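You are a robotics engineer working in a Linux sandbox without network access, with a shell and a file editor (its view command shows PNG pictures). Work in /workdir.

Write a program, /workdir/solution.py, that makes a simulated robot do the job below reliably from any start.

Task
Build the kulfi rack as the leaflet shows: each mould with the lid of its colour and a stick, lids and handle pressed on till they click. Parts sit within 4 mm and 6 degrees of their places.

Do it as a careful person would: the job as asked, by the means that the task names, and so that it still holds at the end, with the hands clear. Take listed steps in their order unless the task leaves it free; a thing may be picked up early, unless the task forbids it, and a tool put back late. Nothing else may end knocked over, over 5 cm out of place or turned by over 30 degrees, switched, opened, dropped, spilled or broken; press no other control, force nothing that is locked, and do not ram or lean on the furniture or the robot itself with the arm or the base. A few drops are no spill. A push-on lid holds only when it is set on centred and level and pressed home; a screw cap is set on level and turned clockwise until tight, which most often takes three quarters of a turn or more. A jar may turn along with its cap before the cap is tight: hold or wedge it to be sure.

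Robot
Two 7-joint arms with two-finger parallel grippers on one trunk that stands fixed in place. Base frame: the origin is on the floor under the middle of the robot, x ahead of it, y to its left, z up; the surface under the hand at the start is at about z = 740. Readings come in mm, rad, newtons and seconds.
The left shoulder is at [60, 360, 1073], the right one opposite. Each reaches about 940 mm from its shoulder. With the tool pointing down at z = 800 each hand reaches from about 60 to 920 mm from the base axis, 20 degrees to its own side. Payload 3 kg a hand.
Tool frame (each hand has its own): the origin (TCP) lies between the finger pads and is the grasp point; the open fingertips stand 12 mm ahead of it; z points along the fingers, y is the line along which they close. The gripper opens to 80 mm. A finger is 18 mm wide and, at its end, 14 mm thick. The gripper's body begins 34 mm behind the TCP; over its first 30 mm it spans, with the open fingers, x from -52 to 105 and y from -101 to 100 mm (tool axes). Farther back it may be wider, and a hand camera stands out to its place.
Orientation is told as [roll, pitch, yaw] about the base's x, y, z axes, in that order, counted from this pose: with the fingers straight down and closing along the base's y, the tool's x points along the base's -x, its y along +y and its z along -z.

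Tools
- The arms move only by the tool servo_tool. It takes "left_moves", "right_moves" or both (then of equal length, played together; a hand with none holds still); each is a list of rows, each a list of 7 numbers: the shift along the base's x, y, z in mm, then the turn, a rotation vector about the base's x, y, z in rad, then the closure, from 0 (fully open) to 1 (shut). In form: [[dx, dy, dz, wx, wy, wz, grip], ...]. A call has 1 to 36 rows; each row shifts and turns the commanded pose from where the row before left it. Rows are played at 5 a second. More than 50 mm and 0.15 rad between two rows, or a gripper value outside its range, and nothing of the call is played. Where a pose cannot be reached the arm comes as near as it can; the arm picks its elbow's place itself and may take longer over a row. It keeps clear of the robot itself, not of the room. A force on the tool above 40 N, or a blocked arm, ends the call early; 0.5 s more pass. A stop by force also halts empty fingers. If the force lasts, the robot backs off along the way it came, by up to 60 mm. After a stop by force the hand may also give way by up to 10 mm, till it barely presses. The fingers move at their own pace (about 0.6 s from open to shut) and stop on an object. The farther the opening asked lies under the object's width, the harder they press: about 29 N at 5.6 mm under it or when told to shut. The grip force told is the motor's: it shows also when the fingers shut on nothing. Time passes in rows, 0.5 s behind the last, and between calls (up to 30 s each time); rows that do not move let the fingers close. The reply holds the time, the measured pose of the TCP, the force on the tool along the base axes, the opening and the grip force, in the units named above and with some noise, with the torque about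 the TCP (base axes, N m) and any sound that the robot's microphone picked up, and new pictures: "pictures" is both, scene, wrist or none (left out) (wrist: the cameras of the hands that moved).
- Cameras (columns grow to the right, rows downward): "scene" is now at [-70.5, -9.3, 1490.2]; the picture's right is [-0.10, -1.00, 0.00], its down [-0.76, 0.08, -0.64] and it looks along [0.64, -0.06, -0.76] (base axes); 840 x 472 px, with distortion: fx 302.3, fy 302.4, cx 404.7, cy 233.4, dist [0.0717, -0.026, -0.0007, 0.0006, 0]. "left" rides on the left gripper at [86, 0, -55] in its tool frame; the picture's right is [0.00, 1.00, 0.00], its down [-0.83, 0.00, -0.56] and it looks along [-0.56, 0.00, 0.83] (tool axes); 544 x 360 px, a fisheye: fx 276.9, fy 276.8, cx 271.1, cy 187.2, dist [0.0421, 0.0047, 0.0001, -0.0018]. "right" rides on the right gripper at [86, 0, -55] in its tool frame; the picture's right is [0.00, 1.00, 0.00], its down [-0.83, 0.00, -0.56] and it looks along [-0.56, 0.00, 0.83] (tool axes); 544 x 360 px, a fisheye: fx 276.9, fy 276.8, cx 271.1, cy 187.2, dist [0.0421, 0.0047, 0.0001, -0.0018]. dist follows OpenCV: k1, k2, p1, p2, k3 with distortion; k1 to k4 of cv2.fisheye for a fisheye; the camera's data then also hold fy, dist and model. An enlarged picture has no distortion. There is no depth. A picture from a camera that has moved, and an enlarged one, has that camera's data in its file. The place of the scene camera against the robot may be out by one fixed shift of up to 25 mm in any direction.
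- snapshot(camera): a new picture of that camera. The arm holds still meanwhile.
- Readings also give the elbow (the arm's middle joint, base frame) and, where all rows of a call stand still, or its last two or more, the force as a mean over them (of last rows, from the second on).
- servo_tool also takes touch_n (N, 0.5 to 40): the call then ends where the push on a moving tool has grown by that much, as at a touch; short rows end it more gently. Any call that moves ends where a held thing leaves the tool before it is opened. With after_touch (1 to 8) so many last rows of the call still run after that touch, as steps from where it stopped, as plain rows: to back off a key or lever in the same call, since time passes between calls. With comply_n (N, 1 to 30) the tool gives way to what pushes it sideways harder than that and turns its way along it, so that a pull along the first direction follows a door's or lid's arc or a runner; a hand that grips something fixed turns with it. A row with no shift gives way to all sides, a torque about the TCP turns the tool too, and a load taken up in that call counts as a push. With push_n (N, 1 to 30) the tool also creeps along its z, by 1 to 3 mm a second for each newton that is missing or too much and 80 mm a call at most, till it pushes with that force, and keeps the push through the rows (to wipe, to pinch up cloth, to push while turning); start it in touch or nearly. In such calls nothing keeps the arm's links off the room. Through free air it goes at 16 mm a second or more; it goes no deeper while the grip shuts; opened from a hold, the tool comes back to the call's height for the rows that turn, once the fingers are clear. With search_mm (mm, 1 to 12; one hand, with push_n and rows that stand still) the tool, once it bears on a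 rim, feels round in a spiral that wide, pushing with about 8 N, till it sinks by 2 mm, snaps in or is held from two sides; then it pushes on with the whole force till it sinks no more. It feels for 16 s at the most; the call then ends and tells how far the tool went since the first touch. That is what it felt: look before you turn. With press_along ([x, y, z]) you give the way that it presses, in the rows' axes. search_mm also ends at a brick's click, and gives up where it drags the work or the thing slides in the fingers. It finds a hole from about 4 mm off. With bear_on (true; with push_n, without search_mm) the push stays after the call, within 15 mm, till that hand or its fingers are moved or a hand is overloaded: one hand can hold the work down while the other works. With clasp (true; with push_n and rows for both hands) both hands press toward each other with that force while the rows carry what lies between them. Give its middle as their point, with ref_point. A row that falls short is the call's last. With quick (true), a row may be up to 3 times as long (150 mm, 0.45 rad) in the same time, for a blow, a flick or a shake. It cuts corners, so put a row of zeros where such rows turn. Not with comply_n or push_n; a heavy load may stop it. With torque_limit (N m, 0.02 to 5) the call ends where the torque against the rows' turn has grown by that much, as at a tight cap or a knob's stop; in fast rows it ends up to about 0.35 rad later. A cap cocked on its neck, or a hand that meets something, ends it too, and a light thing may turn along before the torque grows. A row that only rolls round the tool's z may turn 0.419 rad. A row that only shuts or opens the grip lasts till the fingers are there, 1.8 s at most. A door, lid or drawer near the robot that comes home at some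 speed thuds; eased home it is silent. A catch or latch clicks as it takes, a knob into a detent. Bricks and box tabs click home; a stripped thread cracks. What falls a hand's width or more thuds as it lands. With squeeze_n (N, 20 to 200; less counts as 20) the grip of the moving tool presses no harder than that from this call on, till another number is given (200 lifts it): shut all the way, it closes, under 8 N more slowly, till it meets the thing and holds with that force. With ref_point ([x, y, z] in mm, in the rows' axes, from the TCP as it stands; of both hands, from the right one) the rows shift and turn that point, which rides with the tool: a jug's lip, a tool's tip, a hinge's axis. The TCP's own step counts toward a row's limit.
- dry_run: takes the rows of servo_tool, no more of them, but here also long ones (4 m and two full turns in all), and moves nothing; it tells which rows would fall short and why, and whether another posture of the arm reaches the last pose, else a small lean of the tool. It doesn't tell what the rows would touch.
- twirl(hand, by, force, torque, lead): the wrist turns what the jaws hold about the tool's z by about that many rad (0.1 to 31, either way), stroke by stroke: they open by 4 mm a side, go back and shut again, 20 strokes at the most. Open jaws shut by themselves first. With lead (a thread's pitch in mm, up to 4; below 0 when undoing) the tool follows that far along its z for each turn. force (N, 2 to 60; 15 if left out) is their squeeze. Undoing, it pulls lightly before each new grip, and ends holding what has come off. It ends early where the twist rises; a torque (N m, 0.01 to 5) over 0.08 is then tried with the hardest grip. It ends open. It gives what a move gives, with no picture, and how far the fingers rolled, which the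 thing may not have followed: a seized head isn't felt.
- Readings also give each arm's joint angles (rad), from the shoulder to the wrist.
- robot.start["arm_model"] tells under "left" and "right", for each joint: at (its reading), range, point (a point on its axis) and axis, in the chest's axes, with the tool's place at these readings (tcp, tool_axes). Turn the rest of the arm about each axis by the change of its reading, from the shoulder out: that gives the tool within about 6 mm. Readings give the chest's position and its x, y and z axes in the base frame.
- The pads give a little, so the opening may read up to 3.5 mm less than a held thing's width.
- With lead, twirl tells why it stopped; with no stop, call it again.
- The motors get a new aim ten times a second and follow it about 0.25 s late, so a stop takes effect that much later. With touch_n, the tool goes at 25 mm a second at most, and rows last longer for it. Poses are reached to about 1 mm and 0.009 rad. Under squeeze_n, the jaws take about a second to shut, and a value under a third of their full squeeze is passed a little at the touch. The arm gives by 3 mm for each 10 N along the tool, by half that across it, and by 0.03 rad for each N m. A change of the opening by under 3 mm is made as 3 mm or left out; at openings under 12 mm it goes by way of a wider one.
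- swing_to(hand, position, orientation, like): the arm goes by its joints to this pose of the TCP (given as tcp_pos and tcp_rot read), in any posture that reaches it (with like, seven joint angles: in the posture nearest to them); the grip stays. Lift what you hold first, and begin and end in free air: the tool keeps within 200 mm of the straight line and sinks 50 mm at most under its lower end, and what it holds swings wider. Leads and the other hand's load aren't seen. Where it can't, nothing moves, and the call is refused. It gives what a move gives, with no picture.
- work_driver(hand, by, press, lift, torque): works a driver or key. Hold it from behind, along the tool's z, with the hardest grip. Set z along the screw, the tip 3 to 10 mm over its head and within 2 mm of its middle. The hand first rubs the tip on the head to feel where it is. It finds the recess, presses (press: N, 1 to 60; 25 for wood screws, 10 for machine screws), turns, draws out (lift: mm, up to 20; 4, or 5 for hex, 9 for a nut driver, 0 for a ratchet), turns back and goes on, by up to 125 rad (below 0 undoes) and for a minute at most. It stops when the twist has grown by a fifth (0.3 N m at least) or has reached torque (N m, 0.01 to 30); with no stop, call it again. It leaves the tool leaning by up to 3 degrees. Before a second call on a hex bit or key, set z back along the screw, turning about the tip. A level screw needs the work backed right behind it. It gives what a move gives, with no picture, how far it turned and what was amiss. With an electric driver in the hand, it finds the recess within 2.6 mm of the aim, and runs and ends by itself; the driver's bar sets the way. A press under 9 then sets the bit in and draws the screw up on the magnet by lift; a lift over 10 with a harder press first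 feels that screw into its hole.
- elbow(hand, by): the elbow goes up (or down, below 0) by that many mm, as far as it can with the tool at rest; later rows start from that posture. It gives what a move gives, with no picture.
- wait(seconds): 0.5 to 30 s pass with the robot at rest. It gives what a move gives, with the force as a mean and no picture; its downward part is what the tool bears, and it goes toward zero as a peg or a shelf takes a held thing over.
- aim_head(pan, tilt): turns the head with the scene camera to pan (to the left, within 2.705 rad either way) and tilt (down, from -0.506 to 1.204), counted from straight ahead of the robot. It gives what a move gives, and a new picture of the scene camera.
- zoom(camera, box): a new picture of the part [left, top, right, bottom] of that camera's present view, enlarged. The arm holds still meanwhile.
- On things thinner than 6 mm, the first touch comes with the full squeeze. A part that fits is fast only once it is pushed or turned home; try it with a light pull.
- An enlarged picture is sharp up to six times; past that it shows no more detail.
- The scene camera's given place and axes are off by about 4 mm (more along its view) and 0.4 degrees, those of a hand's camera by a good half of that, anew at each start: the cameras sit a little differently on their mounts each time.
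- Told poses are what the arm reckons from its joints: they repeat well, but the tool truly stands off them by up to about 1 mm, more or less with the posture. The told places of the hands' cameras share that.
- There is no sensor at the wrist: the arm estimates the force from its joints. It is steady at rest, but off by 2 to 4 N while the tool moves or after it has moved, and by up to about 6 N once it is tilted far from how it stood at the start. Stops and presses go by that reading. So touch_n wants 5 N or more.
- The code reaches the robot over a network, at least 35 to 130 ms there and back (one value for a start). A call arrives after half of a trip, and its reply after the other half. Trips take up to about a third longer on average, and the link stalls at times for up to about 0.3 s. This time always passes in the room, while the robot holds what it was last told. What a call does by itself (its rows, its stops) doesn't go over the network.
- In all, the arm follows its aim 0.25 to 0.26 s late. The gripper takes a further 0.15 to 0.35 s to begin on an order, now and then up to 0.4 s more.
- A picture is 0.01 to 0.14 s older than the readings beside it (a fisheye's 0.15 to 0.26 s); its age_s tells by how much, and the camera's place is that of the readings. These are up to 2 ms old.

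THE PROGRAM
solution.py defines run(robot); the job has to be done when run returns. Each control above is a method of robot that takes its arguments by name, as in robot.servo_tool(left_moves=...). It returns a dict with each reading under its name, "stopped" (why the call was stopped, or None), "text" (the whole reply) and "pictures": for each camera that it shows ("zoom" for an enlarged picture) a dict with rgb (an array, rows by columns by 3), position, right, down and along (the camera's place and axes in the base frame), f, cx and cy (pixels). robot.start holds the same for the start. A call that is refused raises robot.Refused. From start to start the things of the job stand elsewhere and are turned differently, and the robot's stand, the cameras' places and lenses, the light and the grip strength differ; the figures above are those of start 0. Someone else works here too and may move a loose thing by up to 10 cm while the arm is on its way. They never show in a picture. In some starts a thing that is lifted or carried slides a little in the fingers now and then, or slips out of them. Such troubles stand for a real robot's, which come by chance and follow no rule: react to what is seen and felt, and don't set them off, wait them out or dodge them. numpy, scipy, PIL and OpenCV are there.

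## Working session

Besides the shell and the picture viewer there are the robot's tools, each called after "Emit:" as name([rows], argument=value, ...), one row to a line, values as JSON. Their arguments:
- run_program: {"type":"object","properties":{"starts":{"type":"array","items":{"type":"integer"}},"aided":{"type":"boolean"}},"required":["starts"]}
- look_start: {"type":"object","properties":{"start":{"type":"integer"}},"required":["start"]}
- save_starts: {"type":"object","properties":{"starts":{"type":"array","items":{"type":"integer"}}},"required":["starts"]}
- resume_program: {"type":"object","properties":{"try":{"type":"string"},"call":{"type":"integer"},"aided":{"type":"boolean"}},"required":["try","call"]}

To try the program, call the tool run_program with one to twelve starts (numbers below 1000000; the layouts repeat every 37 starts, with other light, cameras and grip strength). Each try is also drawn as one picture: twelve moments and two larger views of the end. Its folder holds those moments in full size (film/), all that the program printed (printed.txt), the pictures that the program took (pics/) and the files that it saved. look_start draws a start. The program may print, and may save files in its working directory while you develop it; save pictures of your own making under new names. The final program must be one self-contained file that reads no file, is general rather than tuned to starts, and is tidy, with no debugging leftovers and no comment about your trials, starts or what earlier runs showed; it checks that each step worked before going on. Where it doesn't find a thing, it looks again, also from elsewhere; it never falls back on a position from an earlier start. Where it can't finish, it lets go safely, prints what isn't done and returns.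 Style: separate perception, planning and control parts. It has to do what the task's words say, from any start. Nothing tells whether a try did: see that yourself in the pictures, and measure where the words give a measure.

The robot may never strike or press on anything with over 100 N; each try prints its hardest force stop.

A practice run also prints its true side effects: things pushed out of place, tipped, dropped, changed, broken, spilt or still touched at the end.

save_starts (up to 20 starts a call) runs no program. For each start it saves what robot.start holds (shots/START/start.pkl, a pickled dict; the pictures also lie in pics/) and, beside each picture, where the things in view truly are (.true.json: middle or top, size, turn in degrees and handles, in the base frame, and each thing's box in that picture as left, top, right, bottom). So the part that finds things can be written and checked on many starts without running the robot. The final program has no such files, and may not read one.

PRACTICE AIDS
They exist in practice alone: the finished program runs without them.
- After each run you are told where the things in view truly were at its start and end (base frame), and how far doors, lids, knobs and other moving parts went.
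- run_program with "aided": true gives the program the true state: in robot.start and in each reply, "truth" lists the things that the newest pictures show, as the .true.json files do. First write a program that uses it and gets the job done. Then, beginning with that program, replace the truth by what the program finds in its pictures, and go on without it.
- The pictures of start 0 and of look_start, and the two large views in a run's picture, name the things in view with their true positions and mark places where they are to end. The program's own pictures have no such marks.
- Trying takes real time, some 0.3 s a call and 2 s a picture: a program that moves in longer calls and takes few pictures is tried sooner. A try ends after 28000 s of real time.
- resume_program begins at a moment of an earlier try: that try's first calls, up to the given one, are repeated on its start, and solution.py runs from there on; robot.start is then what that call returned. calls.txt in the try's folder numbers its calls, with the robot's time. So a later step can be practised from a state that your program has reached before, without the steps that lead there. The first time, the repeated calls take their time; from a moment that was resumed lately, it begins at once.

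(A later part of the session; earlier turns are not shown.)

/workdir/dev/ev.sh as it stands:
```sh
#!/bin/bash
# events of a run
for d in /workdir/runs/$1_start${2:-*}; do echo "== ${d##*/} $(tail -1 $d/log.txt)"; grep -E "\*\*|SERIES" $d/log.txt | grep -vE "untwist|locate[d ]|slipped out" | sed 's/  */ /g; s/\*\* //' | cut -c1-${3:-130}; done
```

Emit:
run_program(starts=[122,124,125,126,127,128,129,130,131,132,133,134], aided=true)

```text
start 122: the program ran to its end; ended at 865 s after 443 calls; force stops 0; side effects: none; picture: runs/034_start122/film.png
truly, at the start (base frame, mm): kulfi rack base middle [737.0, 23.0, 753.0], turned -125.0 degrees; rack post middle [598.0, -122.0, 782.0], turned -136.0 degrees; rack post middle [546.0, -172.0, 782.0], turned -136.0 degrees; holed deck middle [623.0, 159.0, 762.0], turned -139.0 degrees; orange kulfi mould middle [813.0, 261.0, 782.0], turned -46.0 degrees; bamboo stick middle [639.0, -139.0, 810.0], turned -136.0 degrees; green kulfi mould middle [907.0, 127.0, 782.0], turned -8.0 degrees; bamboo stick middle [613.0, -163.0, 810.0], turned -136.0 degrees; pink kulfi mould middle [957.0, 218.0, 782.0], turned -131.0 degrees; bamboo stick middle [587.0, -188.0, 810.0], turned -136.0 degrees; purple kulfi mould middle [884.0, 289.0, 782.0], turned 74.0 degrees; bamboo stick middle [561.0, -213.0, 810.0], turned -136.0 degrees; orange mould lid middle [413.0, -60.0, 749.0], turned 42.0 degrees; green mould lid middle [452.0, 4.0, 749.0], turned -22.0 degrees; pink mould lid middle [513.0, -38.0, 749.0], turned 129.0 degrees; purple mould lid middle [660.0, -248.0, 749.0], turned 93.0 degrees
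truly, at the end (base frame, mm): kulfi rack base middle [737.0, 23.0, 753.0], turned -125.0 degrees; rack post middle [666.0, -76.0, 784.0], turned -125.0 degrees; rack post middle [808.0, 123.0, 784.0], turned -166.0 degrees; holed deck middle [738.0, 23.0, 800.0], turned -126.0 degrees; orange kulfi mould middle [785.0, 88.0, 792.0], turned -28.0 degrees; bamboo stick middle [784.0, 88.0, 817.0], turned -135.0 degrees; green kulfi mould middle [754.0, 45.0, 792.0], turned 63.0 degrees; bamboo stick middle [690.0, -42.0, 817.0], turned -134.0 degrees; pink kulfi mould middle [723.0, 1.0, 792.0], turned -146.0 degrees; bamboo stick middle [754.0, 45.0, 817.0], turned -132.0 degrees; purple kulfi mould middle [689.0, -42.0, 792.0], turned 90.0 degrees; bamboo stick middle [723.0, 0.0, 817.0], turned -133.0 degrees; orange mould lid middle [785.0, 88.0, 837.0], turned 11.0 degrees; green mould lid middle [754.0, 45.0, 837.0], turned -71.0 degrees; pink mould lid middle [723.0, 1.0, 837.0], turned 131.0 degrees; purple mould lid middle [689.0, -42.0, 837.0], turned 55.0 degrees
  371 ** pink mould: the left forearm has no room
  374 ** pink mould: the left forearm has no room
  376 ** pink mould: the left forearm has no room
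  378 ** pink mould: the left forearm has no room
  463 ** untwist left [-55.2  91.2  79.7 108.4  29.2 -20.6  60.9]
  865 ** The rack is built.

start 124: the program ran to its end; ended at 860 s after 458 calls; force stops 0; side effects: none; picture: runs/034_start124/film.png
truly, at the start (base frame, mm): kulfi rack base middle [529.0, -21.0, 753.0], turned -95.0 degrees; rack post middle [568.0, -228.0, 782.0], turned -93.0 degrees; rack post middle [564.0, -300.0, 782.0], turned -93.0 degrees; holed deck middle [354.0, -59.0, 762.0], turned -88.0 degrees; orange kulfi mould middle [472.0, 176.0, 782.0], turned -135.0 degrees; bamboo stick middle [609.0, -212.0, 810.0], turned -93.0 degrees; green kulfi mould middle [409.0, 250.0, 782.0], turned -80.0 degrees; bamboo stick middle [607.0, -248.0, 810.0], turned -93.0 degrees; pink kulfi mould middle [566.0, 297.0, 782.0], turned 7.0 degrees; bamboo stick middle [605.0, -284.0, 810.0], turned -93.0 degrees; purple kulfi mould middle [383.0, 161.0, 782.0], turned -72.0 degrees; bamboo stick middle [603.0, -320.0, 810.0], turned -93.0 degrees; orange mould lid middle [448.0, -303.0, 749.0], turned -93.0 degrees; green mould lid middle [351.0, -283.0, 749.0], turned 176.0 degrees; pink mould lid middle [762.0, -227.0, 749.0], turned 55.0 degrees; purple mould lid middle [486.0, -213.0, 749.0], turned -87.0 degrees
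truly, at the end (base frame, mm): kulfi rack base middle [529.0, -21.0, 753.0], turned -95.0 degrees; rack post middle [518.0, -142.0, 784.0], turned 40.0 degrees; rack post middle [540.0, 100.0, 784.0], turned -34.0 degrees; holed deck middle [529.0, -22.0, 800.0], turned 85.0 degrees; orange kulfi mould middle [537.0, 58.0, 792.0], turned -145.0 degrees; bamboo stick middle [527.0, -50.0, 818.0], turned -90.0 degrees; green kulfi mould middle [530.0, 6.0, 792.0], turned -90.0 degrees; bamboo stick middle [530.0, 5.0, 817.0], turned -82.0 degrees; pink kulfi mould middle [527.0, -49.0, 792.0], turned -1.0 degrees; bamboo stick middle [521.0, -104.0, 817.0], turned -90.0 degrees; purple kulfi mould middle [521.0, -103.0, 792.0], turned -82.0 degrees; bamboo stick middle [537.0, 58.0, 817.0], turned 167.0 degrees; orange mould lid middle [537.0, 58.0, 837.0], turned -91.0 degrees; green mould lid middle [530.0, 6.0, 837.0], turned -154.0 degrees; pink mould lid middle [527.0, -49.0, 837.0], turned 54.0 degrees; purple mould lid middle [521.0, -103.0, 837.0], turned -94.0 degrees
  308 ** located orange mould True [473.2 177.4 782.2] lean 0
  552 ** STEP RAKE pink lid [ 761.5 -227.8  749.6] r+0:0
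  598 ** locate pink lid [ 731.5 -279.8  749.6]
  622 ** located pink lid True [ 728.9 -288.2  749.7] lean 0
  848 ** untwist right [-64.3 -13.  101.6 130.9  -9.3  29.3 -38. ]
  860 ** The rack is built.

start 125: the program ran to its end; ended at 880 s after 453 calls; force stops 0; side effects: none; picture: runs/034_start125/film.png
truly, at the start (base frame, mm): kulfi rack base middle [685.0, -23.0, 753.0], turned 35.0 degrees; rack post middle [524.0, -175.0, 782.0], turned -121.0 degrees; rack post middle [488.0, -237.0, 782.0], turned -121.0 degrees; holed deck middle [535.0, 78.0, 762.0], turned -134.0 degrees; orange kulfi mould middle [906.0, 155.0, 782.0], turned -156.0 degrees; bamboo stick middle [568.0, -180.0, 810.0], turned -121.0 degrees; green kulfi mould middle [741.0, 239.0, 782.0], turned 129.0 degrees; bamboo stick middle [549.0, -211.0, 810.0], turned -121.0 degrees; pink kulfi mould middle [814.0, 180.0, 782.0], turned 11.0 degrees; bamboo stick middle [531.0, -242.0, 810.0], turned -121.0 degrees; purple kulfi mould middle [664.0, 210.0, 782.0], turned 31.0 degrees; bamboo stick middle [513.0, -273.0, 810.0], turned -121.0 degrees; orange mould lid middle [320.0, -131.0, 749.0], turned -147.0 degrees; green mould lid middle [377.0, -57.0, 749.0], turned 79.0 degrees; pink mould lid middle [383.0, -189.0, 749.0], turned -124.0 degrees; purple mould lid middle [446.0, -147.0, 749.0], turned -135.0 degrees
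truly, at the end (base frame, mm): kulfi rack base middle [685.0, -23.0, 753.0], turned 35.0 degrees; rack post middle [785.0, 48.0, 784.0], turned -130.0 degrees; rack post middle [585.0, -93.0, 784.0], turned 101.0 degrees; holed deck middle [685.0, -23.0, 800.0], turned 35.0 degrees; orange kulfi mould middle [752.0, 23.0, 792.0], turned -151.0 degrees; bamboo stick middle [663.0, -40.0, 817.0], turned -120.0 degrees; green kulfi mould middle [708.0, -7.0, 792.0], turned 158.0 degrees; bamboo stick middle [619.0, -71.0, 817.0], turned -122.0 degrees; pink kulfi mould middle [664.0, -39.0, 792.0], turned 34.0 degrees; bamboo stick middle [752.0, 23.0, 817.0], turned -122.0 degrees; purple kulfi mould middle [619.0, -70.0, 792.0], turned -10.0 degrees; bamboo stick middle [709.0, -6.0, 817.0], turned -123.0 degrees; orange mould lid middle [752.0, 23.0, 837.0], turned -160.0 degrees; green mould lid middle [708.0, -7.0, 837.0], turned 68.0 degrees; pink mould lid middle [664.0, -39.0, 837.0], turned -128.0 degrees; purple mould lid middle [619.0, -70.0, 837.0], turned -145.0 degrees
  302 ** untwist right [ -27.8   77.4   75.6   89.1  -54.    94.1 -129. ]
  363 ** untwist right [-133.7   43.3  150.2   97.8  -23.2  119.2   11.4]
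  429 ** green mould: the green mould slipped out of the fingers
  430 ** locate green mould [740.3 239.4 824.6]
  444 ** located green mould True [739.5 238.4 782.6] lean 0
  880 ** The rack is built.

start 126: the program ran to its end; ended at 779 s after 411 calls; force stops 0; side effects: none; picture: runs/034_start126/film.png
truly, at the start (base frame, mm): kulfi rack base middle [643.0, -28.0, 753.0], turned -135.0 degrees; rack post middle [519.0, -198.0, 782.0], turned -129.0 degrees; rack post middle [473.0, -254.0, 782.0], turned -129.0 degrees; holed deck middle [535.0, 80.0, 762.0], turned -135.0 degrees; orange kulfi mould middle [791.0, 89.0, 782.0], turned 70.0 degrees; bamboo stick middle [561.0, -210.0, 810.0], turned -129.0 degrees; green kulfi mould middle [750.0, 216.0, 782.0], turned 91.0 degrees; bamboo stick middle [538.0, -238.0, 810.0], turned -129.0 degrees; pink kulfi mould middle [890.0, 183.0, 782.0], turned -101.0 degrees; bamboo stick middle [516.0, -265.0, 810.0], turned -129.0 degrees; purple kulfi mould middle [657.0, 211.0, 782.0], turned -43.0 degrees; bamboo stick middle [493.0, -293.0, 810.0], turned -129.0 degrees; orange mould lid middle [363.0, -122.0, 749.0], turned -76.0 degrees; green mould lid middle [388.0, -37.0, 749.0], turned 45.0 degrees; pink mould lid middle [551.0, -353.0, 749.0], turned -88.0 degrees; purple mould lid middle [475.0, -127.0, 749.0], turned -173.0 degrees
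truly, at the end (base frame, mm): kulfi rack base middle [644.0, -28.0, 753.0], turned -135.0 degrees; rack post middle [730.0, 58.0, 784.0], turned -8.0 degrees; rack post middle [557.0, -114.0, 784.0], turned -126.0 degrees; holed deck middle [644.0, -29.0, 800.0], turned 45.0 degrees; orange kulfi mould middle [702.0, 28.0, 792.0], turned 64.0 degrees; bamboo stick middle [624.0, -49.0, 817.0], turned -120.0 degrees; green kulfi mould middle [663.0, -11.0, 792.0], turned 60.0 degrees; bamboo stick middle [702.0, 28.0, 817.0], turned -134.0 degrees; pink kulfi mould middle [624.0, -48.0, 792.0], turned -29.0 degrees; bamboo stick middle [663.0, -11.0, 818.0], turned -120.0 degrees; purple kulfi mould middle [585.0, -87.0, 792.0], turned -82.0 degrees; bamboo stick middle [586.0, -87.0, 817.0], turned -127.0 degrees; orange mould lid middle [702.0, 28.0, 837.0], turned -75.0 degrees; green mould lid middle [663.0, -11.0, 837.0], turned 41.0 degrees; pink mould lid middle [624.0, -48.0, 837.0], turned -126.0 degrees; purple mould lid middle [585.0, -87.0, 837.0], turned -174.0 degrees
  161 ** untwist right [-84.  -39.6 118.2 144.2  26.3  14.4  62.2]
  444 ** untwist right [-79.4 -18.3 127.4 154.6  46.9  20.3 -78.3]
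  779 ** The rack is built.

start 127: the program ran to its end; ended at 764 s after 393 calls; force stops 0; side effects: none; picture: runs/034_start127/film.png
truly, at the start (base frame, mm): kulfi rack base middle [575.0, 28.0, 753.0], turned -91.0 degrees; rack post middle [701.0, -165.0, 782.0], turned -102.0 degrees; rack post middle [685.0, -235.0, 782.0], turned -102.0 degrees; holed deck middle [434.0, 44.0, 762.0], turned -85.0 degrees; orange kulfi mould middle [660.0, 95.0, 782.0], turned 11.0 degrees; bamboo stick middle [743.0, -156.0, 810.0], turned -102.0 degrees; green kulfi mould middle [500.0, 246.0, 782.0], turned 41.0 degrees; bamboo stick middle [736.0, -191.0, 810.0], turned -102.0 degrees; pink kulfi mould middle [565.0, 350.0, 782.0], turned 96.0 degrees; bamboo stick middle [728.0, -226.0, 810.0], turned -102.0 degrees; purple kulfi mould middle [638.0, 271.0, 782.0], turned 104.0 degrees; bamboo stick middle [721.0, -262.0, 810.0], turned -102.0 degrees; orange mould lid middle [421.0, -274.0, 749.0], turned -87.0 degrees; green mould lid middle [431.0, -197.0, 749.0], turned 21.0 degrees; pink mould lid middle [600.0, -173.0, 749.0], turned -102.0 degrees; purple mould lid middle [524.0, -166.0, 749.0], turned -81.0 degrees
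truly, at the end (base frame, mm): kulfi rack base middle [575.0, 28.0, 753.0], turned -91.0 degrees; rack post middle [574.0, -94.0, 784.0], turned -60.0 degrees; rack post middle [576.0, 150.0, 784.0], turned 15.0 degrees; holed deck middle [575.0, 28.0, 800.0], turned 90.0 degrees; orange kulfi mould middle [575.0, 109.0, 792.0], turned 18.0 degrees; bamboo stick middle [575.0, -54.0, 817.0], turned -100.0 degrees; green kulfi mould middle [576.0, 55.0, 792.0], turned -47.0 degrees; bamboo stick middle [574.0, 1.0, 817.0], turned -85.0 degrees; pink kulfi mould middle [574.0, 1.0, 792.0], turned 116.0 degrees; bamboo stick middle [577.0, 55.0, 817.0], turned -96.0 degrees; purple kulfi mould middle [574.0, -53.0, 792.0], turned 103.0 degrees; bamboo stick middle [575.0, 109.0, 817.0], turned -95.0 degrees; orange mould lid middle [575.0, 109.0, 837.0], turned -59.0 degrees; green mould lid middle [576.0, 55.0, 837.0], turned 17.0 degrees; pink mould lid middle [574.0, 1.0, 837.0], turned -121.0 degrees; purple mould lid middle [574.0, -53.0, 837.0], turned -83.0 degrees
  764 ** The rack is built.

start 128: the program ran to its end; ended at 815 s after 424 calls; force stops 0; side effects: none; picture: runs/034_start128/film.png
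truly, at the start (base frame, mm): kulfi rack base middle [649.0, 6.0, 753.0], turned -132.0 degrees; rack post middle [515.0, -196.0, 782.0], turned -138.0 degrees; rack post middle [462.0, -244.0, 782.0], turned -138.0 degrees; holed deck middle [532.0, 96.0, 762.0], turned -137.0 degrees; orange kulfi mould middle [823.0, 148.0, 782.0], turned 132.0 degrees; bamboo stick middle [555.0, -214.0, 810.0], turned -138.0 degrees; green kulfi mould middle [755.0, 227.0, 782.0], turned -21.0 degrees; bamboo stick middle [529.0, -238.0, 810.0], turned -138.0 degrees; pink kulfi mould middle [817.0, 265.0, 782.0], turned 159.0 degrees; bamboo stick middle [502.0, -262.0, 810.0], turned -138.0 degrees; purple kulfi mould middle [696.0, 275.0, 782.0], turned 71.0 degrees; bamboo stick middle [475.0, -286.0, 810.0], turned -138.0 degrees; orange mould lid middle [639.0, -305.0, 749.0], turned 64.0 degrees; green mould lid middle [363.0, -96.0, 749.0], turned -138.0 degrees; pink mould lid middle [412.0, -189.0, 749.0], turned -137.0 degrees; purple mould lid middle [470.0, -126.0, 749.0], turned -104.0 degrees
truly, at the end (base frame, mm): kulfi rack base middle [649.0, 6.0, 753.0], turned -132.0 degrees; rack post middle [568.0, -85.0, 784.0], turned 49.0 degrees; rack post middle [731.0, 97.0, 784.0], turned -6.0 degrees; holed deck middle [649.0, 5.0, 800.0], turned 48.0 degrees; orange kulfi mould middle [704.0, 65.0, 792.0], turned 134.0 degrees; bamboo stick middle [631.0, -16.0, 817.0], turned -143.0 degrees; green kulfi mould middle [668.0, 26.0, 792.0], turned -14.0 degrees; bamboo stick middle [594.0, -55.0, 817.0], turned -138.0 degrees; pink kulfi mould middle [631.0, -16.0, 792.0], turned -145.0 degrees; bamboo stick middle [704.0, 65.0, 817.0], turned -142.0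 degrees; purple kulfi mould middle [594.0, -56.0, 792.0], turned 26.0 degrees; bamboo stick middle [668.0, 27.0, 817.0], turned -137.0 degrees; orange mould lid middle [704.0, 65.0, 837.0], turned 61.0 degrees; green mould lid middle [668.0, 26.0, 837.0], turned -144.0 degrees; pink mould lid middle [631.0, -16.0, 837.0], turned -141.0 degrees; purple mould lid middle [594.0, -56.0, 837.0], turned -102.0 degrees
  178 ** untwist right [-77.6 -33.8 116.3 157.5  37.4   3.3  47. ]
  222 ** untwist right [-122.7  -74.4  125.2   59.4   88.1   70.   -94.9]
  286 ** untwist right [-132.5   44.   149.9   97.8  -23.4  119.4   12.6]
  815 ** The rack is built.

start 129: the program ran to its end; ended at 850 s after 415 calls; force stops 0; side effects: none; picture: runs/034_start129/film.png
truly, at the start (base frame, mm): kulfi rack base middle [665.0, 32.0, 753.0], turned -135.0 degrees; rack post middle [577.0, -185.0, 782.0], turned -147.0 degrees; rack post middle [517.0, -224.0, 782.0], turned -147.0 degrees; holed deck middle [555.0, 127.0, 762.0], turned -135.0 degrees; orange kulfi mould middle [712.0, 270.0, 782.0], turned -20.0 degrees; bamboo stick middle [614.0, -208.0, 810.0], turned -147.0 degrees; green kulfi mould middle [829.0, 300.0, 782.0], turned 60.0 degrees; bamboo stick middle [584.0, -228.0, 810.0], turned -147.0 degrees; pink kulfi mould middle [868.0, 125.0, 782.0], turned -49.0 degrees; bamboo stick middle [554.0, -248.0, 810.0], turned -147.0 degrees; purple kulfi mould middle [855.0, 210.0, 782.0], turned -111.0 degrees; bamboo stick middle [524.0, -267.0, 810.0], turned -147.0 degrees; orange mould lid middle [338.0, -76.0, 749.0], turned 86.0 degrees; green mould lid middle [521.0, -117.0, 749.0], turned -107.0 degrees; pink mould lid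 middle [400.0, -144.0, 749.0], turned -33.0 degrees; purple mould lid middle [792.0, 31.0, 749.0], turned 151.0 degrees
truly, at the end (base frame, mm): kulfi rack base middle [665.0, 32.0, 753.0], turned -135.0 degrees; rack post middle [580.0, -55.0, 784.0], turned 56.0 degrees; rack post middle [751.0, 119.0, 784.0], turned -163.0 degrees; holed deck middle [665.0, 32.0, 800.0], turned 45.0 degrees; orange kulfi mould middle [723.0, 89.0, 792.0], turned -39.0 degrees; bamboo stick middle [645.0, 13.0, 817.0], turned -154.0 degrees; green kulfi mould middle [685.0, 51.0, 792.0], turned 124.0 degrees; bamboo stick middle [607.0, -26.0, 817.0], turned -154.0 degrees; pink kulfi mould middle [645.0, 13.0, 792.0], turned 47.0 degrees; bamboo stick middle [685.0, 51.0, 817.0], turned -142.0 degrees; purple kulfi mould middle [607.0, -26.0, 792.0], turned -34.0 degrees; bamboo stick middle [724.0, 89.0, 817.0], turned -143.0 degrees; orange mould lid middle [723.0, 89.0, 837.0], turned 82.0 degrees; green mould lid middle [685.0, 51.0, 837.0], turned -109.0 degrees; pink mould lid middle [645.0, 13.0, 837.0], turned -37.0 degrees; purple mould lid middle [607.0, -26.0, 837.0], turned -159.0 degrees
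  200 ** untwist right [-92.8 -44.2 122.7 134.1  31.4  15.8  52. ]
  259 ** untwist right [-132.5   43.6  149.6   97.4  -23.2  119.8   12.1]
  850 ** The rack is built.

start 130: the program ran to its end; ended at 1121 s after 525 calls; force stops 0; side effects: none; picture: runs/034_start130/film.png
truly, at the start (base frame, mm): kulfi rack base middle [691.0, -10.0, 753.0], turned -143.0 degrees; rack post middle [535.0, -153.0, 782.0], turned -140.0 degrees; rack post middle [480.0, -200.0, 782.0], turned -140.0 degrees; holed deck middle [566.0, 119.0, 762.0], turned -137.0 degrees; orange kulfi mould middle [869.0, 142.0, 782.0], turned -85.0 degrees; bamboo stick middle [574.0, -172.0, 810.0], turned -140.0 degrees; green kulfi mould middle [759.0, 197.0, 782.0], turned -149.0 degrees; bamboo stick middle [547.0, -195.0, 810.0], turned -140.0 degrees; pink kulfi mould middle [884.0, 240.0, 782.0], turned 116.0 degrees; bamboo stick middle [520.0, -219.0, 810.0], turned -140.0 degrees; purple kulfi mould middle [712.0, 258.0, 782.0], turned 52.0 degrees; bamboo stick middle [492.0, -242.0, 810.0], turned -140.0 degrees; orange mould lid middle [388.0, -99.0, 749.0], turned 35.0 degrees; green mould lid middle [437.0, -29.0, 749.0], turned -142.0 degrees; pink mould lid middle [430.0, -164.0, 749.0], turned -138.0 degrees; purple mould lid middle [470.0, -114.0, 749.0], turned -136.0 degrees
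truly, at the end (base frame, mm): kulfi rack base middle [691.0, -10.0, 753.0], turned -143.0 degrees; rack post middle [483.0, -75.0, 749.0], turned 113.0 degrees; rack post middle [789.0, 63.0, 784.0], turned -127.0 degrees; holed deck middle [566.0, 119.0, 762.0], turned -137.0 degrees; orange kulfi mould middle [869.0, 142.0, 782.0], turned -85.0 degrees; bamboo stick middle [566.0, -180.0, 811.0], turned -142.0 degrees; green kulfi mould middle [759.0, 197.0, 782.0], turned -149.0 degrees; bamboo stick middle [537.0, -201.0, 811.0], turned -55.0 degrees; pink kulfi mould middle [884.0, 240.0, 782.0], turned 116.0 degrees; bamboo stick middle [509.0, -223.0, 810.0], turned -140.0 degrees; purple kulfi mould middle [712.0, 258.0, 782.0], turned 52.0 degrees; bamboo stick middle [483.0, -248.0, 810.0], turned -142.0 degrees; orange mould lid middle [388.0, -99.0, 749.0], turned 35.0 degrees; green mould lid middle [437.0, -29.0, 749.0], turned -142.0 degrees; pink mould lid middle [430.0, -164.0, 749.0], turned -138.0 degrees; purple mould lid middle [470.0, -115.0, 749.0], turned -135.0 degrees
 1021 ** STEP RAKE post [497.7 -68.9 748.7] r+0:0
 1069 ** locate post [484.1 -75.1 748.7]
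 1090 ** located post True [481.9 -76.  748.9] lean 90
 1111 ** Giving up: the next step can't be done
 1111 ** untwist right [-93.4 -18.  112.8 136.   26.8  39.4 -17.9]
 1121 ** Not done: right post, deck, orange mould, green mould, pink mould, purple mould, orange lid, green li

start 131: the program ran to its end; ended at 747 s after 404 calls; force stops 0; side effects: none; picture: runs/034_start131/film.png
truly, at the start (base frame, mm): kulfi rack base middle [489.0, 96.0, 753.0], turned -98.0 degrees; rack post middle [633.0, -146.0, 782.0], turned -90.0 degrees; rack post middle [632.0, -218.0, 782.0], turned -90.0 degrees; holed deck middle [298.0, 37.0, 762.0], turned -91.0 degrees; orange kulfi mould middle [373.0, 243.0, 782.0], turned -164.0 degrees; bamboo stick middle [673.0, -128.0, 810.0], turned -90.0 degrees; green kulfi mould middle [302.0, 262.0, 782.0], turned 80.0 degrees; bamboo stick middle [673.0, -164.0, 810.0], turned -90.0 degrees; pink kulfi mould middle [538.0, 366.0, 782.0], turned -168.0 degrees; bamboo stick middle [673.0, -200.0, 810.0], turned -90.0 degrees; purple kulfi mould middle [430.0, 328.0, 782.0], turned 96.0 degrees; bamboo stick middle [672.0, -236.0, 810.0], turned -90.0 degrees; orange mould lid middle [337.0, -243.0, 749.0], turned -87.0 degrees; green mould lid middle [303.0, -148.0, 749.0], turned -78.0 degrees; pink mould lid middle [451.0, -227.0, 749.0], turned -89.0 degrees; purple mould lid middle [511.0, -144.0, 749.0], turned 159.0 degrees
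truly, at the end (base frame, mm): kulfi rack base middle [489.0, 96.0, 753.0], turned -98.0 degrees; rack post middle [473.0, -25.0, 784.0], turned -15.0 degrees; rack post middle [505.0, 217.0, 784.0], turned -14.0 degrees; holed deck middle [489.0, 95.0, 800.0], turned 82.0 degrees; orange kulfi mould middle [499.0, 175.0, 792.0], turned -168.0 degrees; bamboo stick middle [479.0, 14.0, 817.0], turned -91.0 degrees; green kulfi mould middle [493.0, 123.0, 792.0], turned 39.0 degrees; bamboo stick middle [486.0, 67.0, 817.0], turned -91.0 degrees; pink kulfi mould middle [486.0, 67.0, 792.0], turned 177.0 degrees; bamboo stick middle [493.0, 123.0, 817.0], turned -92.0 degrees; purple kulfi mould middle [479.0, 14.0, 792.0], turned 78.0 degrees; bamboo stick middle [500.0, 175.0, 817.0], turned -92.0 degrees; orange mould lid middle [499.0, 175.0, 837.0], turned -85.0 degrees; green mould lid middle [493.0, 123.0, 837.0], turned -78.0 degrees; pink mould lid middle [486.0, 67.0, 837.0], turned -87.0 degrees; purple mould lid middle [479.0, 14.0, 837.0], turned 158.0 degrees
  747 ** The rack is built.

start 132: the program ran to its end; ended at 815 s after 429 calls; force stops 0; side effects: none; picture: runs/034_start132/film.png
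truly, at the start (base frame, mm): kulfi rack base middle [602.0, -123.0, 753.0], turned -143.0 degrees; rack post middle [551.0, -367.0, 782.0], turned -122.0 degrees; rack post middle [512.0, -427.0, 782.0], turned -122.0 degrees; holed deck middle [467.0, -39.0, 762.0], turned -132.0 degrees; orange kulfi mould middle [809.0, 3.0, 782.0], turned 167.0 degrees; bamboo stick middle [594.0, -373.0, 810.0], turned -122.0 degrees; green kulfi mould middle [683.0, 106.0, 782.0], turned 106.0 degrees; bamboo stick middle [575.0, -403.0, 810.0], turned -122.0 degrees; pink kulfi mould middle [707.0, 198.0, 782.0], turned 81.0 degrees; bamboo stick middle [556.0, -434.0, 810.0], turned -122.0 degrees; purple kulfi mould middle [720.0, 36.0, 782.0], turned -126.0 degrees; bamboo stick middle [537.0, -464.0, 810.0], turned -122.0 degrees; orange mould lid middle [291.0, -249.0, 749.0], turned -113.0 degrees; green mould lid middle [358.0, -207.0, 749.0], turned 142.0 degrees; pink mould lid middle [359.0, -310.0, 749.0], turned 166.0 degrees; purple mould lid middle [455.0, -259.0, 749.0], turned -134.0 degrees
truly, at the end (base frame, mm): kulfi rack base middle [602.0, -123.0, 753.0], turned -143.0 degrees; rack post middle [699.0, -49.0, 784.0], turned -30.0 degrees; rack post middle [505.0, -197.0, 784.0], turned 7.0 degrees; holed deck middle [602.0, -123.0, 800.0], turned 37.0 degrees; orange kulfi mould middle [666.0, -74.0, 792.0], turned 167.0 degrees; bamboo stick middle [622.0, -107.0, 817.0], turned -122.0 degrees; green kulfi mould middle [622.0, -107.0, 792.0], turned 110.0 degrees; bamboo stick middle [666.0, -74.0, 817.0], turned -122.0 degrees; pink kulfi mould middle [580.0, -141.0, 792.0], turned 143.0 degrees; bamboo stick middle [537.0, -173.0, 817.0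], turned -117.0 degrees; purple kulfi mould middle [536.0, -173.0, 792.0], turned 22.0 degrees; bamboo stick middle [580.0, -141.0, 817.0], turned -117.0 degrees; orange mould lid middle [666.0, -74.0, 837.0], turned -117.0 degrees; green mould lid middle [622.0, -107.0, 837.0], turned 142.0 degrees; pink mould lid middle [580.0, -141.0, 837.0], turned 171.0 degrees; purple mould lid middle [536.0, -173.0, 837.0], turned -153.0 degrees
  220 ** untwist right [ -10.1   33.6   14.1  116.8 -140.2  -31.8   64.8]
  242 ** deck: the deck slipped out of the fingers
  243 ** locate deck [467.2 -40.8 808.7]
  266 ** located deck True [467.1 -40.1 764.7] lean 0
  535 ** untwist right [-74.8 -17.1 111.9 160.   44.6  26.8 -17.6]
  815 ** The rack is built.

start 133: the program ran to its end; ended at 809 s after 405 calls; force stops 0; side effects: none; picture: runs/034_start133/film.png
truly, at the start (base frame, mm): kulfi rack base middle [646.0, -117.0, 753.0], turned -116.0 degrees; rack post middle [505.0, -293.0, 782.0], turned -141.0 degrees; rack post middle [449.0, -339.0, 782.0], turned -141.0 degrees; holed deck middle [500.0, -6.0, 762.0], turned -130.0 degrees; orange kulfi mould middle [699.0, 137.0, 782.0], turned -153.0 degrees; bamboo stick middle [544.0, -313.0, 810.0], turned -141.0 degrees; green kulfi mould middle [798.0, 156.0, 782.0], turned 115.0 degrees; bamboo stick middle [516.0, -336.0, 810.0], turned -141.0 degrees; pink kulfi mould middle [764.0, 51.0, 782.0], turned 101.0 degrees; bamboo stick middle [489.0, -358.0, 810.0], turned -141.0 degrees; purple kulfi mould middle [841.0, 69.0, 782.0], turned -49.0 degrees; bamboo stick middle [461.0, -381.0, 810.0], turned -141.0 degrees; orange mould lid middle [386.0, -200.0, 749.0], turned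 -175.0 degrees; green mould lid middle [372.0, -314.0, 749.0], turned 110.0 degrees; pink mould lid middle [600.0, -497.0, 749.0], turned -89.0 degrees; purple mould lid middle [297.0, -230.0, 749.0], turned 102.0 degrees
truly, at the end (base frame, mm): kulfi rack base middle [646.0, -117.0, 753.0], turned -116.0 degrees; rack post middle [699.0, -7.0, 784.0], turned 10.0 degrees; rack post middle [592.0, -227.0, 784.0], turned -115.0 degrees; holed deck middle [646.0, -118.0, 800.0], turned 64.0 degrees; orange kulfi mould middle [680.0, -45.0, 792.0], turned -151.0 degrees; bamboo stick middle [679.0, -45.0, 817.0], turned -135.0 degrees; green kulfi mould middle [657.0, -94.0, 792.0], turned 123.0 degrees; bamboo stick middle [635.0, -143.0, 817.0], turned -132.0 degrees; pink kulfi mould middle [634.0, -142.0, 792.0], turned 124.0 degrees; bamboo stick middle [658.0, -95.0, 817.0], turned -132.0 degrees; purple kulfi mould middle [610.0, -191.0, 792.0], turned -110.0 degrees; bamboo stick middle [610.0, -191.0, 817.0], turned -139.0 degrees; orange mould lid middle [680.0, -45.0, 837.0], turned -177.0 degrees; green mould lid middle [657.0, -94.0, 837.0], turned 141.0 degrees; pink mould lid middle [634.0, -142.0, 837.0], turned 13.0 degrees; purple mould lid middle [610.0, -191.0, 837.0], turned 108.0 degrees
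  378 ** untwist right [-111.2  -76.   114.7   69.1   73.    52.6  -15.9]
  693 ** untwist right [-112.3  -40.5  128.7  101.4   37.7   56.1  -47.6]
  809 ** The rack is built.

start 134: the program ran to its end; ended at 899 s after 466 calls; force stops 0; side effects: none; picture: runs/034_start134/film.png
truly, at the start (base frame, mm): kulfi rack base middle [505.0, 86.0, 753.0], turned -92.0 degrees; rack post middle [562.0, -119.0, 782.0], turned -91.0 degrees; rack post middle [561.0, -191.0, 782.0], turned -91.0 degrees; holed deck middle [378.0, 141.0, 762.0], turned -89.0 degrees; orange kulfi mould middle [590.0, 273.0, 782.0], turned 106.0 degrees; bamboo stick middle [602.0, -101.0, 810.0], turned -91.0 degrees; green kulfi mould middle [599.0, 170.0, 782.0], turned 136.0 degrees; bamboo stick middle [602.0, -137.0, 810.0], turned -91.0 degrees; pink kulfi mould middle [358.0, 325.0, 782.0], turned 117.0 degrees; bamboo stick middle [601.0, -173.0, 810.0], turned -91.0 degrees; purple kulfi mould middle [589.0, 342.0, 782.0], turned 53.0 degrees; bamboo stick middle [601.0, -209.0, 810.0], turned -91.0 degrees; orange mould lid middle [377.0, -69.0, 749.0], turned -42.0 degrees; green mould lid middle [760.0, -148.0, 749.0], turned -2.0 degrees; pink mould lid middle [423.0, -172.0, 749.0], turned 9.0 degrees; purple mould lid middle [333.0, -160.0, 749.0], turned 169.0 degrees
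truly, at the end (base frame, mm): kulfi rack base middle [505.0, 86.0, 753.0], turned -92.0 degrees; rack post middle [508.0, 208.0, 784.0], turned 111.0 degrees; holed deck middle [504.0, 86.0, 800.0], turned 89.0 degrees; orange kulfi mould middle [506.0, 167.0, 792.0], turned 136.0 degrees; bamboo stick middle [506.0, 167.0, 817.0], turned -86.0 degrees; green kulfi mould middle [505.0, 113.0, 792.0], turned 136.0 degrees; bamboo stick middle [502.0, 4.0, 817.0], turned -89.0 degrees; pink kulfi mould middle [503.0, 58.0, 792.0], turned 73.0 degrees; bamboo stick middle [504.0, 57.0, 817.0], turned -86.0 degrees; purple kulfi mould middle [502.0, 4.0, 792.0], turned 48.0 degrees; bamboo stick middle [505.0, 113.0, 817.0], turned -86.0 degrees; orange mould lid middle [506.0, 167.0, 837.0], turned -94.0 degrees; green mould lid middle [505.0, 113.0, 837.0], turned -24.0 degrees; pink mould lid middle [503.0, 58.0, 837.0], turned 4.0 degrees; purple mould lid middle [502.0, 4.0, 837.0], turned -178.0 degrees; bow handle middle [505.0, 86.0, 859.0], turned -91.0 degrees
  317 ** located orange mould True [588.  272.1 782.6] lean 0
  489 ** untwist left [-130.5   44.3  149.2   97.3  -24.4  120.5   13.6]
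  570 ** STEP RAKE green lid [ 759.8 -149.3  749.5] r+0:0
  619 ** locate green lid [ 717.4 -191.7  749.5]
  639 ** located green lid True [ 713.9 -194.4  749.4] lean 0
  899 ** The rack is built.
```

```bash
cd /workdir/dev; ./ev.sh 034 130 170; ./ev.sh 034 122 100; ./ev.sh 034 124 100;  ./ev.sh 034 134 100; grep -c leant ../runs/034*/log.txt | grep -v ":0"; grep -E "STEP|located" ../runs/034_start130/log.txt | sed 's/  */ /g' | cut -c1-120
```

```text
== 034_start130  1121 real 1552 s
 234 SERIES [c36 at [ 588.7 -151.4 756.3] way [-7. 7.2 0. ] len 75 lean 0 -> [530.1 -91.3 755.9]]
 234 STEP RAKE post [ 582.5 -145. 755.9] r+0:0
 252 SERIES [c36 at [ 588.7 -151.4 756.3] way [-7. 7.2 0. ] len 75 lean 0 -> [530.1 -91.3 755.9]]
 305 SERIES [c29 at [528.8 -18.3 749. ] way [-8.6 -5.1 0. ] len 25 lean 0 -> [477.9 -48.2 748.6]]
 349 SERIES [c27 at [471.1 -41.8 749.1] way [ 5.1 -8.6 0. ] len 10 lean 0 -> [480.8 -58. 748.7]]
 410 SERIES [c27 at [478.6 -54.8 749.2] way [ 5. -8.6 0. ] len 10 lean 0 -> [488.2 -71.2 748.8]]
 410 STEP RAKE post [483.1 -62.5 748.8] r+0:0
 438 SERIES [c27 at [478.6 -54.8 749.2] way [ 5. -8.6 0. ] len 10 lean 0 -> [488.2 -71.2 748.8]]
 496 SERIES [c26 at [492.8 -82. 749.1] way [-4.2 9.1 0. ] len 5 lean 0 -> [487. -69.4 748.7]]
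 496 STEP RAKE post [489. -73.9 748.7] r+0:0
 525 SERIES [c26 at [492.8 -82. 749.1] way [-4.2 9.1 0. ] len 5 lean 0 -> [487. -69.4 748.7]]
 583 SERIES [c26 at [516.1 -52.3 749. ] way [-9. -4.3 0. ] len 5 lean 0 -> [480.9 -69.3 748.6]]
 583 STEP RAKE post [485.5 -67.1 748.6] r+0:0
 612 SERIES [c26 at [516.1 -52.3 749. ] way [-9. -4.3 0. ] len 5 lean 0 -> [480.9 -69.3 748.6]]
 670 SERIES [c26 at [475.5 -62. 747.5] way [ 4.4 -9. 0. ] len 5 lean 0 -> [481.6 -74.5 747.1]]
 670 STEP RAKE post [479.4 -70. 747.1] r+0:0
 699 SERIES [c26 at [475.5 -62. 747.5] way [ 4.4 -9. 0. ] len 5 lean 0 -> [481.6 -74.5 747.1]]
 758 SERIES [c27 at [451. -90.5 747.6] way [9.1 4.2 0. ] len 15 lean 0 -> [495.5 -70. 747.3]]
 758 STEP RAKE post [481.9 -76.2 747.3] r+0:0
 789 SERIES [c27 at [451. -90.5 747.6] way [9.1 4.2 0. ] len 15 lean 0 -> [495.5 -70. 747.3]]
 847 SERIES [c27 at [529.2 -54.2 747.9] way [-9.1 -4.2 0. ] len 15 lean 0 -> [484.8 -75. 747.5]]
 847 STEP RAKE post [498.4 -68.6 747.5] r+0:0
 876 SERIES [c27 at [529.2 -54.2 747.9] way [-9.1 -4.2 0. ] len 15 lean 0 -> [484.8 -75. 747.5]]
 934 SERIES [c27 at [451.3 -89.7 747.9] way [9.1 4.1 0. ] len 15 lean 0 -> [496.1 -69.7 747.6]]
 934 STEP RAKE post [482.4 -75.8 747.6] r+0:0
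 963 SERIES [c27 at [451.3 -89.7 747.9] way [9.1 4.1 0. ] len 15 lean 0 -> [496.1 -69.7 747.6]]
 1021 SERIES [c27 at [528.7 -54.9 749.1] way [-9.1 -4.1 0. ] len 15 lean 0 -> [484.1 -75.1 748.7]]
 1021 STEP RAKE post [497.7 -68.9 748.7] r+0:0
 1050 SERIES [c27 at [528.7 -54.9 749.1] way [-9.1 -4.1 0. ] len 15 lean 0 -> [484.1 -75.1 748.7]]
 1111 Giving up: the next step can't be done
 1121 Not done: right post, deck, orange mould, green mould, pink mould, purple mould, orange lid, green lid, pink lid, purple lid, orange stick, green stick, pink stick,
== 034_start122   865 real 1211 s
 368 pink mould: the left forearm has no room
 371 pink mould: the left forearm has no room
 374 pink mould: the left forearm has no room
 376 pink mould: the left forearm has no room
 378 pink mould: the left forearm has no room
 865 The rack is built.
== 034_start124   860 real 1213 s
 552 SERIES [c39 at [ 773.5 -207.1 749.6] way [-5. -8.7 0. ] len 60 lean 28 -> [ 731.5 -279.8 749.6]
 552 STEP RAKE pink lid [ 761.5 -227.8 749.6] r+0:0
 571 SERIES [c40 at [ 773.5 -207.1 749.6] way [-5. -8.7 0. ] len 60 lean 28 -> [ 731.5 -279.8 749.6]
 860 The rack is built.
== 034_start134   899 real 1190 s
 570 SERIES [c38 at [ 776.8 -132.3 749.5] way [-7.1 -7.1 0. ] len 60 lean 15 -> [ 717.4 -191.7 749.5
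 570 STEP RAKE green lid [ 759.8 -149.3 749.5] r+0:0
 588 SERIES [c39 at [ 776.8 -132.3 749.5] way [-7.1 -7.1 0. ] len 60 lean 15 -> [ 717.4 -191.7 749.5
 899 The rack is built.
 136 STEP left post l-21:11 [ 480.2 -199.9 782.2]
 189 STEP right post r-28:9 [ 535. -153.2 782.3]
 234 ** located post True [ 582.5 -145. 755.9] lean 96
 234 ** STEP RAKE post [ 582.5 -145. 755.9] r+0:0
 295 ** located post True [499.5 -35.5 748.6] lean 90
 349 ** located post True [475.7 -49.4 748.7] lean 90
 391 ** located post True [483.1 -62.5 748.8] lean 90
 410 ** STEP RAKE post [483.1 -62.5 748.8] r+0:0
 477 ** located post True [489. -73.9 748.7] lean 90
 496 ** STEP RAKE post [489. -73.9 748.7] r+0:0
 563 ** located post True [485.5 -67.1 748.6] lean 90
 583 ** STEP RAKE post [485.5 -67.1 748.6] r+0:0
 651 ** located post True [479.4 -70. 747.1] lean 90
 670 ** STEP RAKE post [479.4 -70. 747.1] r+0:0
 738 ** located post True [481.9 -76.2 747.3] lean 90
 758 ** STEP RAKE post [481.9 -76.2 747.3] r+0:0
 829 ** located post True [498.4 -68.6 747.5] lean 90
 847 ** STEP RAKE post [498.4 -68.6 747.5] r+0:0
 914 ** located post True [482.4 -75.8 747.6] lean 90
 934 ** STEP RAKE post [482.4 -75.8 747.6] r+0:0
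 1002 ** located post True [497.7 -68.9 748.7] lean 90
 1021 ** STEP RAKE post [497.7 -68.9 748.7] r+0:0
 1090 ** located post True [481.9 -76. 748.9] lean 90
```

```bash
cd /workdir; awk '$1>=189 && $1<=236' runs/034_start130/log.txt | sed 's/  */ /g' | grep -v " find " | cut -c1-180; awk '$1>=391 && $1<=412' runs/034_start130/log.txt | sed 's/  */ /g' | grep -v " find " | cut -c1-220; grep -E "confirm" runs/034_start130/log.txt | sed 's/  */ /g' | head -8 | cut -c1-150; cat dev/w.py
```

```text
 189 #78 l 33 [ 360.7 459.5 1400.3] [-0.4 -0.3 -0.2] F [ 0.5 -1.5 0.7] gap 35.9
 189 STEP right post r-28:9 [ 535. -153.2 782.3]
 196 #80 r 28 [ 535.5 -153. 838. ] [ 0. -27.9 -34.6] F [-0.2 1.2 1.2] gap 49.9
 196 ** untwist right [-84.8 -41.6 121.7 139.4 33.5 12.6 48.4]
 199 #81 r 12 [ 535.4 -153.1 1130.2] [ 0. -27.8 -34.6] F [-0.1 1.1 0.8] gap 49.9
 201 #82 r 6 [ 449.8 -219.3 1140.3] [ 0.1 -27.8 -34.6] F [0.1 1.3 1.4] gap 49.9
 203 #83 swing_to
 207 #84 r 15 [ 535.3 -153.2 837.6] [ -0.1 -27.9 -34.7] F [-0.4 1. 2.3] gap 49.9
 207 fit107 sight post q0.83 d [-1. -1.4 -0. ] lean 0.0 dyaw 0.0 ERR [-0.8 -1.3 0.3] tilt 0
 208 #86 r 2 [ 534.1 -154.5 837.6] [ -0.1 -27.9 -34.7] F [0. 1. 1.4] gap 36.1
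 211 #87 r 10 {'touch_n': 10} [ 534.7 -154.8 788.4] [ -0.2 -27.9 -34.7] F [-0.6 1.1 1.5] gap 36.1
 212 #88 r 2 [ 534.7 -154.8 788.5] [ -0.1 -27.9 -34.7] F [-0.2 1. 1.3] gap 36.1
 214 #89 r 3 [ 534.5 -154.6 788.3] [ 0.2 -28.3 -34.9] F [-0.2 1.1 1.4] gap 17.9
 216 #90 r 7 [ 533.7 -154.5 835.7] [ 0.2 -28.3 -34.9] F [ 1.3 1. -0.3] gap 17.9
 217 #92 r 9 [ 565.6 -117.9 850.3] [ -0.3 -28.1 -28.7] F [0.2 0.4 0.5] gap 0.0 stopped in row 5 (right hand): the held thing left the tool
 217 ** right post: the post slipped out of the fingers
 217 ** locate post [ 565. -118. 844.3]
 220 #93 wait
 226 #95 r 25 [ 545.1 -152.8 975. ] [ 0.1 -0.2 59.9] F [-0.8 1.6 -0.3] gap 80.0
 226 fit108 guess post q0.55 d [ -4.5 -10.9 0. ] lean 0.1 dyaw -0.0 ERR [-53.3 -21.2 25.3] tilt 96
 230 #98 r 5 [ 565.5 -178.4 974.8] [ 0.1 -0.2 59.9] F [-0.8 0.5 0.5] gap 80.0
 230 fit116 inspect post q0.72 d [-0.9 1.9 0. ] lean 90.0 dyaw 0.1 ERR [ 1.3 2.4 -8.1] tilt 96
 234 #101 r 16 [ 604.8 -176.3 974.9] [ 0.3 0.2 120.2] F [-1.1 0.3 -0.2] gap 80.0
 234 fit117 confirm post q0.39 d [-0.5 -0.5 -0. ] lean 90.0 dyaw 0.4 ERR [ 0.8 1.9 -8.1] tilt 96
 234 fit118 confirm post q0.75 d [-1.8 -3.4 7.3] lean 95.5 dyaw -177.8 ERR [-0.5 -1. -0.7] tilt 96
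 234 ** located post True [ 582.5 -145. 755.9] lean 96
 234 fit119 sight holder q0.64 d [-1.3 -2.4 0.1] lean 0.2 dyaw 0.4
 234 fit120 sight purple lid q0.89 d [-1.2 -1.3 0.1] lean 0.0 dyaw -0.0 ERR [-1.1 -1.2 0.6] tilt 0
 234 fit121 sight pink lid q0.85 d [-0.9 -1.6 0.1] lean 0.0 dyaw 0.0 ERR [-1.2 -1.7 0.7] tilt 0
 234 SERIES [c36 at [ 588.7 -151.4 756.3] way [-7. 7.2 0. ] len 75 lean 0 -> [530.1 -91.3 755.9]]
 234 ** STEP RAKE post [ 582.5 -145. 755.9] r+0:0
 391 #179 r 22 [ 514. -88.6 1049.9] [ -0.1 0. 139.8] F [-2.6 1.3 1.1] gap 4.6
 391 fit175 confirm post q0.64 d [-0.2 -0.1 0.1] lean 90.0 dyaw 0.0 ERR [-0.9 -0.5 0.2] tilt 90
 391 fit176 confirm post q0.67 d [-0.1 -0.3 1. ] lean 89.8 dyaw -1.3 ERR [-0.8 -0.8 1.1] tilt 90
 391 ** located post True [483.1 -62.5 748.8] lean 90
 396 #182 r 20 [ 545.7 -196.1 935. ] [-0.4 0.5 86.7] F [-0.6 1.1 1.4] gap 4.6
 396 fit177 measure_hold stick q0.64 d [-0. 0. -0.2] lean 0.4 dyaw 0.0 ERR [-1. -0.8 0.3] tilt 0
 396 fit178 measure_hold stick q0.63 d [-0.9 1. -0.7] lean 0.2 dyaw -0.0 ERR [-0.9 -0.2 -0.3] tilt 0
 396 fit179 sight holder q0.62 d [-0.2 -0.6 -0.2] lean 0.2 dyaw 0.0
 399 #184 r 4 [ 545.6 -197.5 905.8] [-0.2 0.9 86.3] F [-1. 1.5 1. ] gap 4.6
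 402 #185 r 9 {'touch_n': 6} [ 546. -196.9 888.7] [-0.3 0.9 86.3] F [-1.1 0.5 1.6] gap 4.6
 403 #186 r 4 {'touch_n': 9} [ 545.9 -197.1 873.3] [-0.3 0.9 86.3] F [-0.5 0.9 0.6] gap 4.6
 405 #187 r 6 {'touch_n': 9} [ 546.4 -197. 865.9] [-0.2 0.9 86.3] F [-1. 0.9 0.7] gap 4.6 stopped in row 6 (right hand): TOUCH
 406 #188 r 2 [ 546.4 -196.9 865.8] [-0.2 0.9 86.3] F [-1.3 1. 0.6] gap 4.6
 407 #189 r 3 [ 546.4 -197. 865.8] [-0.2 0.9 86.3] F [-1. 1. 0.4] gap 21.6
 409 #190 r 5 [ 545.9 -197. 894.6] [-0.2 0.9 86.3] F [-1.3 0.1 -0.7] gap 21.6
 410 #191 r 3 [ 545.8 -197. 911.6] [-0.2 0.9 86.3] F [-1.6 0.2 0.5] gap 21.6
 410 fit180 sees_in_place stick q0.79 d [ 0.1 -0.7 -0.1] lean 1.0 dyaw 0.0 ERR [-0.2 -0.1 -0.6] tilt 1
 410 SERIES [c27 at [478.6 -54.8 749.2] way [ 5. -8.6 0. ] len 10 lean 0 -> [488.2 -71.2 748.8]]
 410 ** STEP RAKE post [483.1 -62.5 748.8] r+0:0
 234 fit117 confirm post q0.39 d [-0.5 -0.5 -0. ] lean 90.0 dyaw 0.4 ERR [ 0.8 1.9 -8.1] tilt 96
 234 fit118 confirm post q0.75 d [-1.8 -3.4 7.3] lean 95.5 dyaw -177.8 ERR [-0.5 -1. -0.7] tilt 96
 295 fit136 confirm post q0.68 d [-0.1 0. 0.1] lean 90.0 dyaw -0.0 ERR [-0.5 -0.5 0. ] tilt 90
 295 fit137 confirm post q0.69 d [-0.1 -0.1 0.6] lean 90.2 dyaw -179.4 ERR [-0.5 -0.7 0.5] tilt 90
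 349 fit157 confirm post q0.66 d [-0. -0. 0.] lean 90.0 dyaw -0.0 ERR [-0.3 -0.4 0.1] tilt 90
 349 fit158 confirm post q0.66 d [-0. -0.1 0.3] lean 89.9 dyaw 5.7 ERR [-0.3 -0.5 0.3] tilt 90
 391 fit175 confirm post q0.64 d [-0.2 -0.1 0.1] lean 90.0 dyaw 0.0 ERR [-0.9 -0.5 0.2] tilt 90
 391 fit176 confirm post q0.67 d [-0.1 -0.3 1. ] lean 89.8 dyaw -1.3 ERR [-0.8 -0.8 1.1] tilt 90
# worlds rebuilt from the surveys of earlier runs
from t6 import *
import pickle,os
SH={'base':S.BASE,'post':S.POST,'deck':S.DECK,'mould':S.MOULD,'lid':S.LID,'stick':S.STICK,'tray':S.TRAY,'handle':S.HANDLE,'holder':S.HOLDER,'leaflet':S.LEAFLET}
def surveyed(r):
    d='/workdir/runs/'+r; F=pickle.load(open(d+'/fits.pkl','rb'))
    cal=[l for l in open(d+'/log.txt') if ' CAL ' in l][-1]; sh=np.array(cal.split('head [')[1].split(']')[0].split(),float)
    f=next(f for f in F if f['name']=='post'); P=list(f['others'])+[('post',f['before'])]
    zs=sorted(glob.glob(d+'/pics/0[01]*_zoom.png'))[:3]
    v=S.View(load(zs[2])); v.pose=S.shifted(v.told,sh)
    return P,S.find_wall(v,dict(P)['leaflet'])
def world(P,wall):
    W=S.World(); th={}
    for n,p in P:
        k=n.split()[-1]; name=k+str(sum(q.startswith(k) for q in th)) if k in('post','stick') else n
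        th[name]=W.add(n,SH[k],p.copy(),n.split()[0] if k in('mould','lid') else '')
    W.add('prop',S.LEAFLET_PROP,th['leaflet'].pose); W.wall=wall; W.mark_out(); return W,th
def real(i): return world(*pickle.load(open('/workdir/dev/real.pkl','rb'))[i])
if __name__=='__main__':
    D={}
    for d in sorted(glob.glob('/workdir/runs/0[2-9][0-9]_start*')):
        r=d.split('/')[-1]
        if r<'023': continue
        try:
            P,wall=surveyed(r)
            if len(P)==20: D[int(r.split('start')[1])%37]=P,wall
        except Exception as e: print(r,repr(e))
    pickle.dump(D,open('real.pkl','wb')); print(sorted(D))
```

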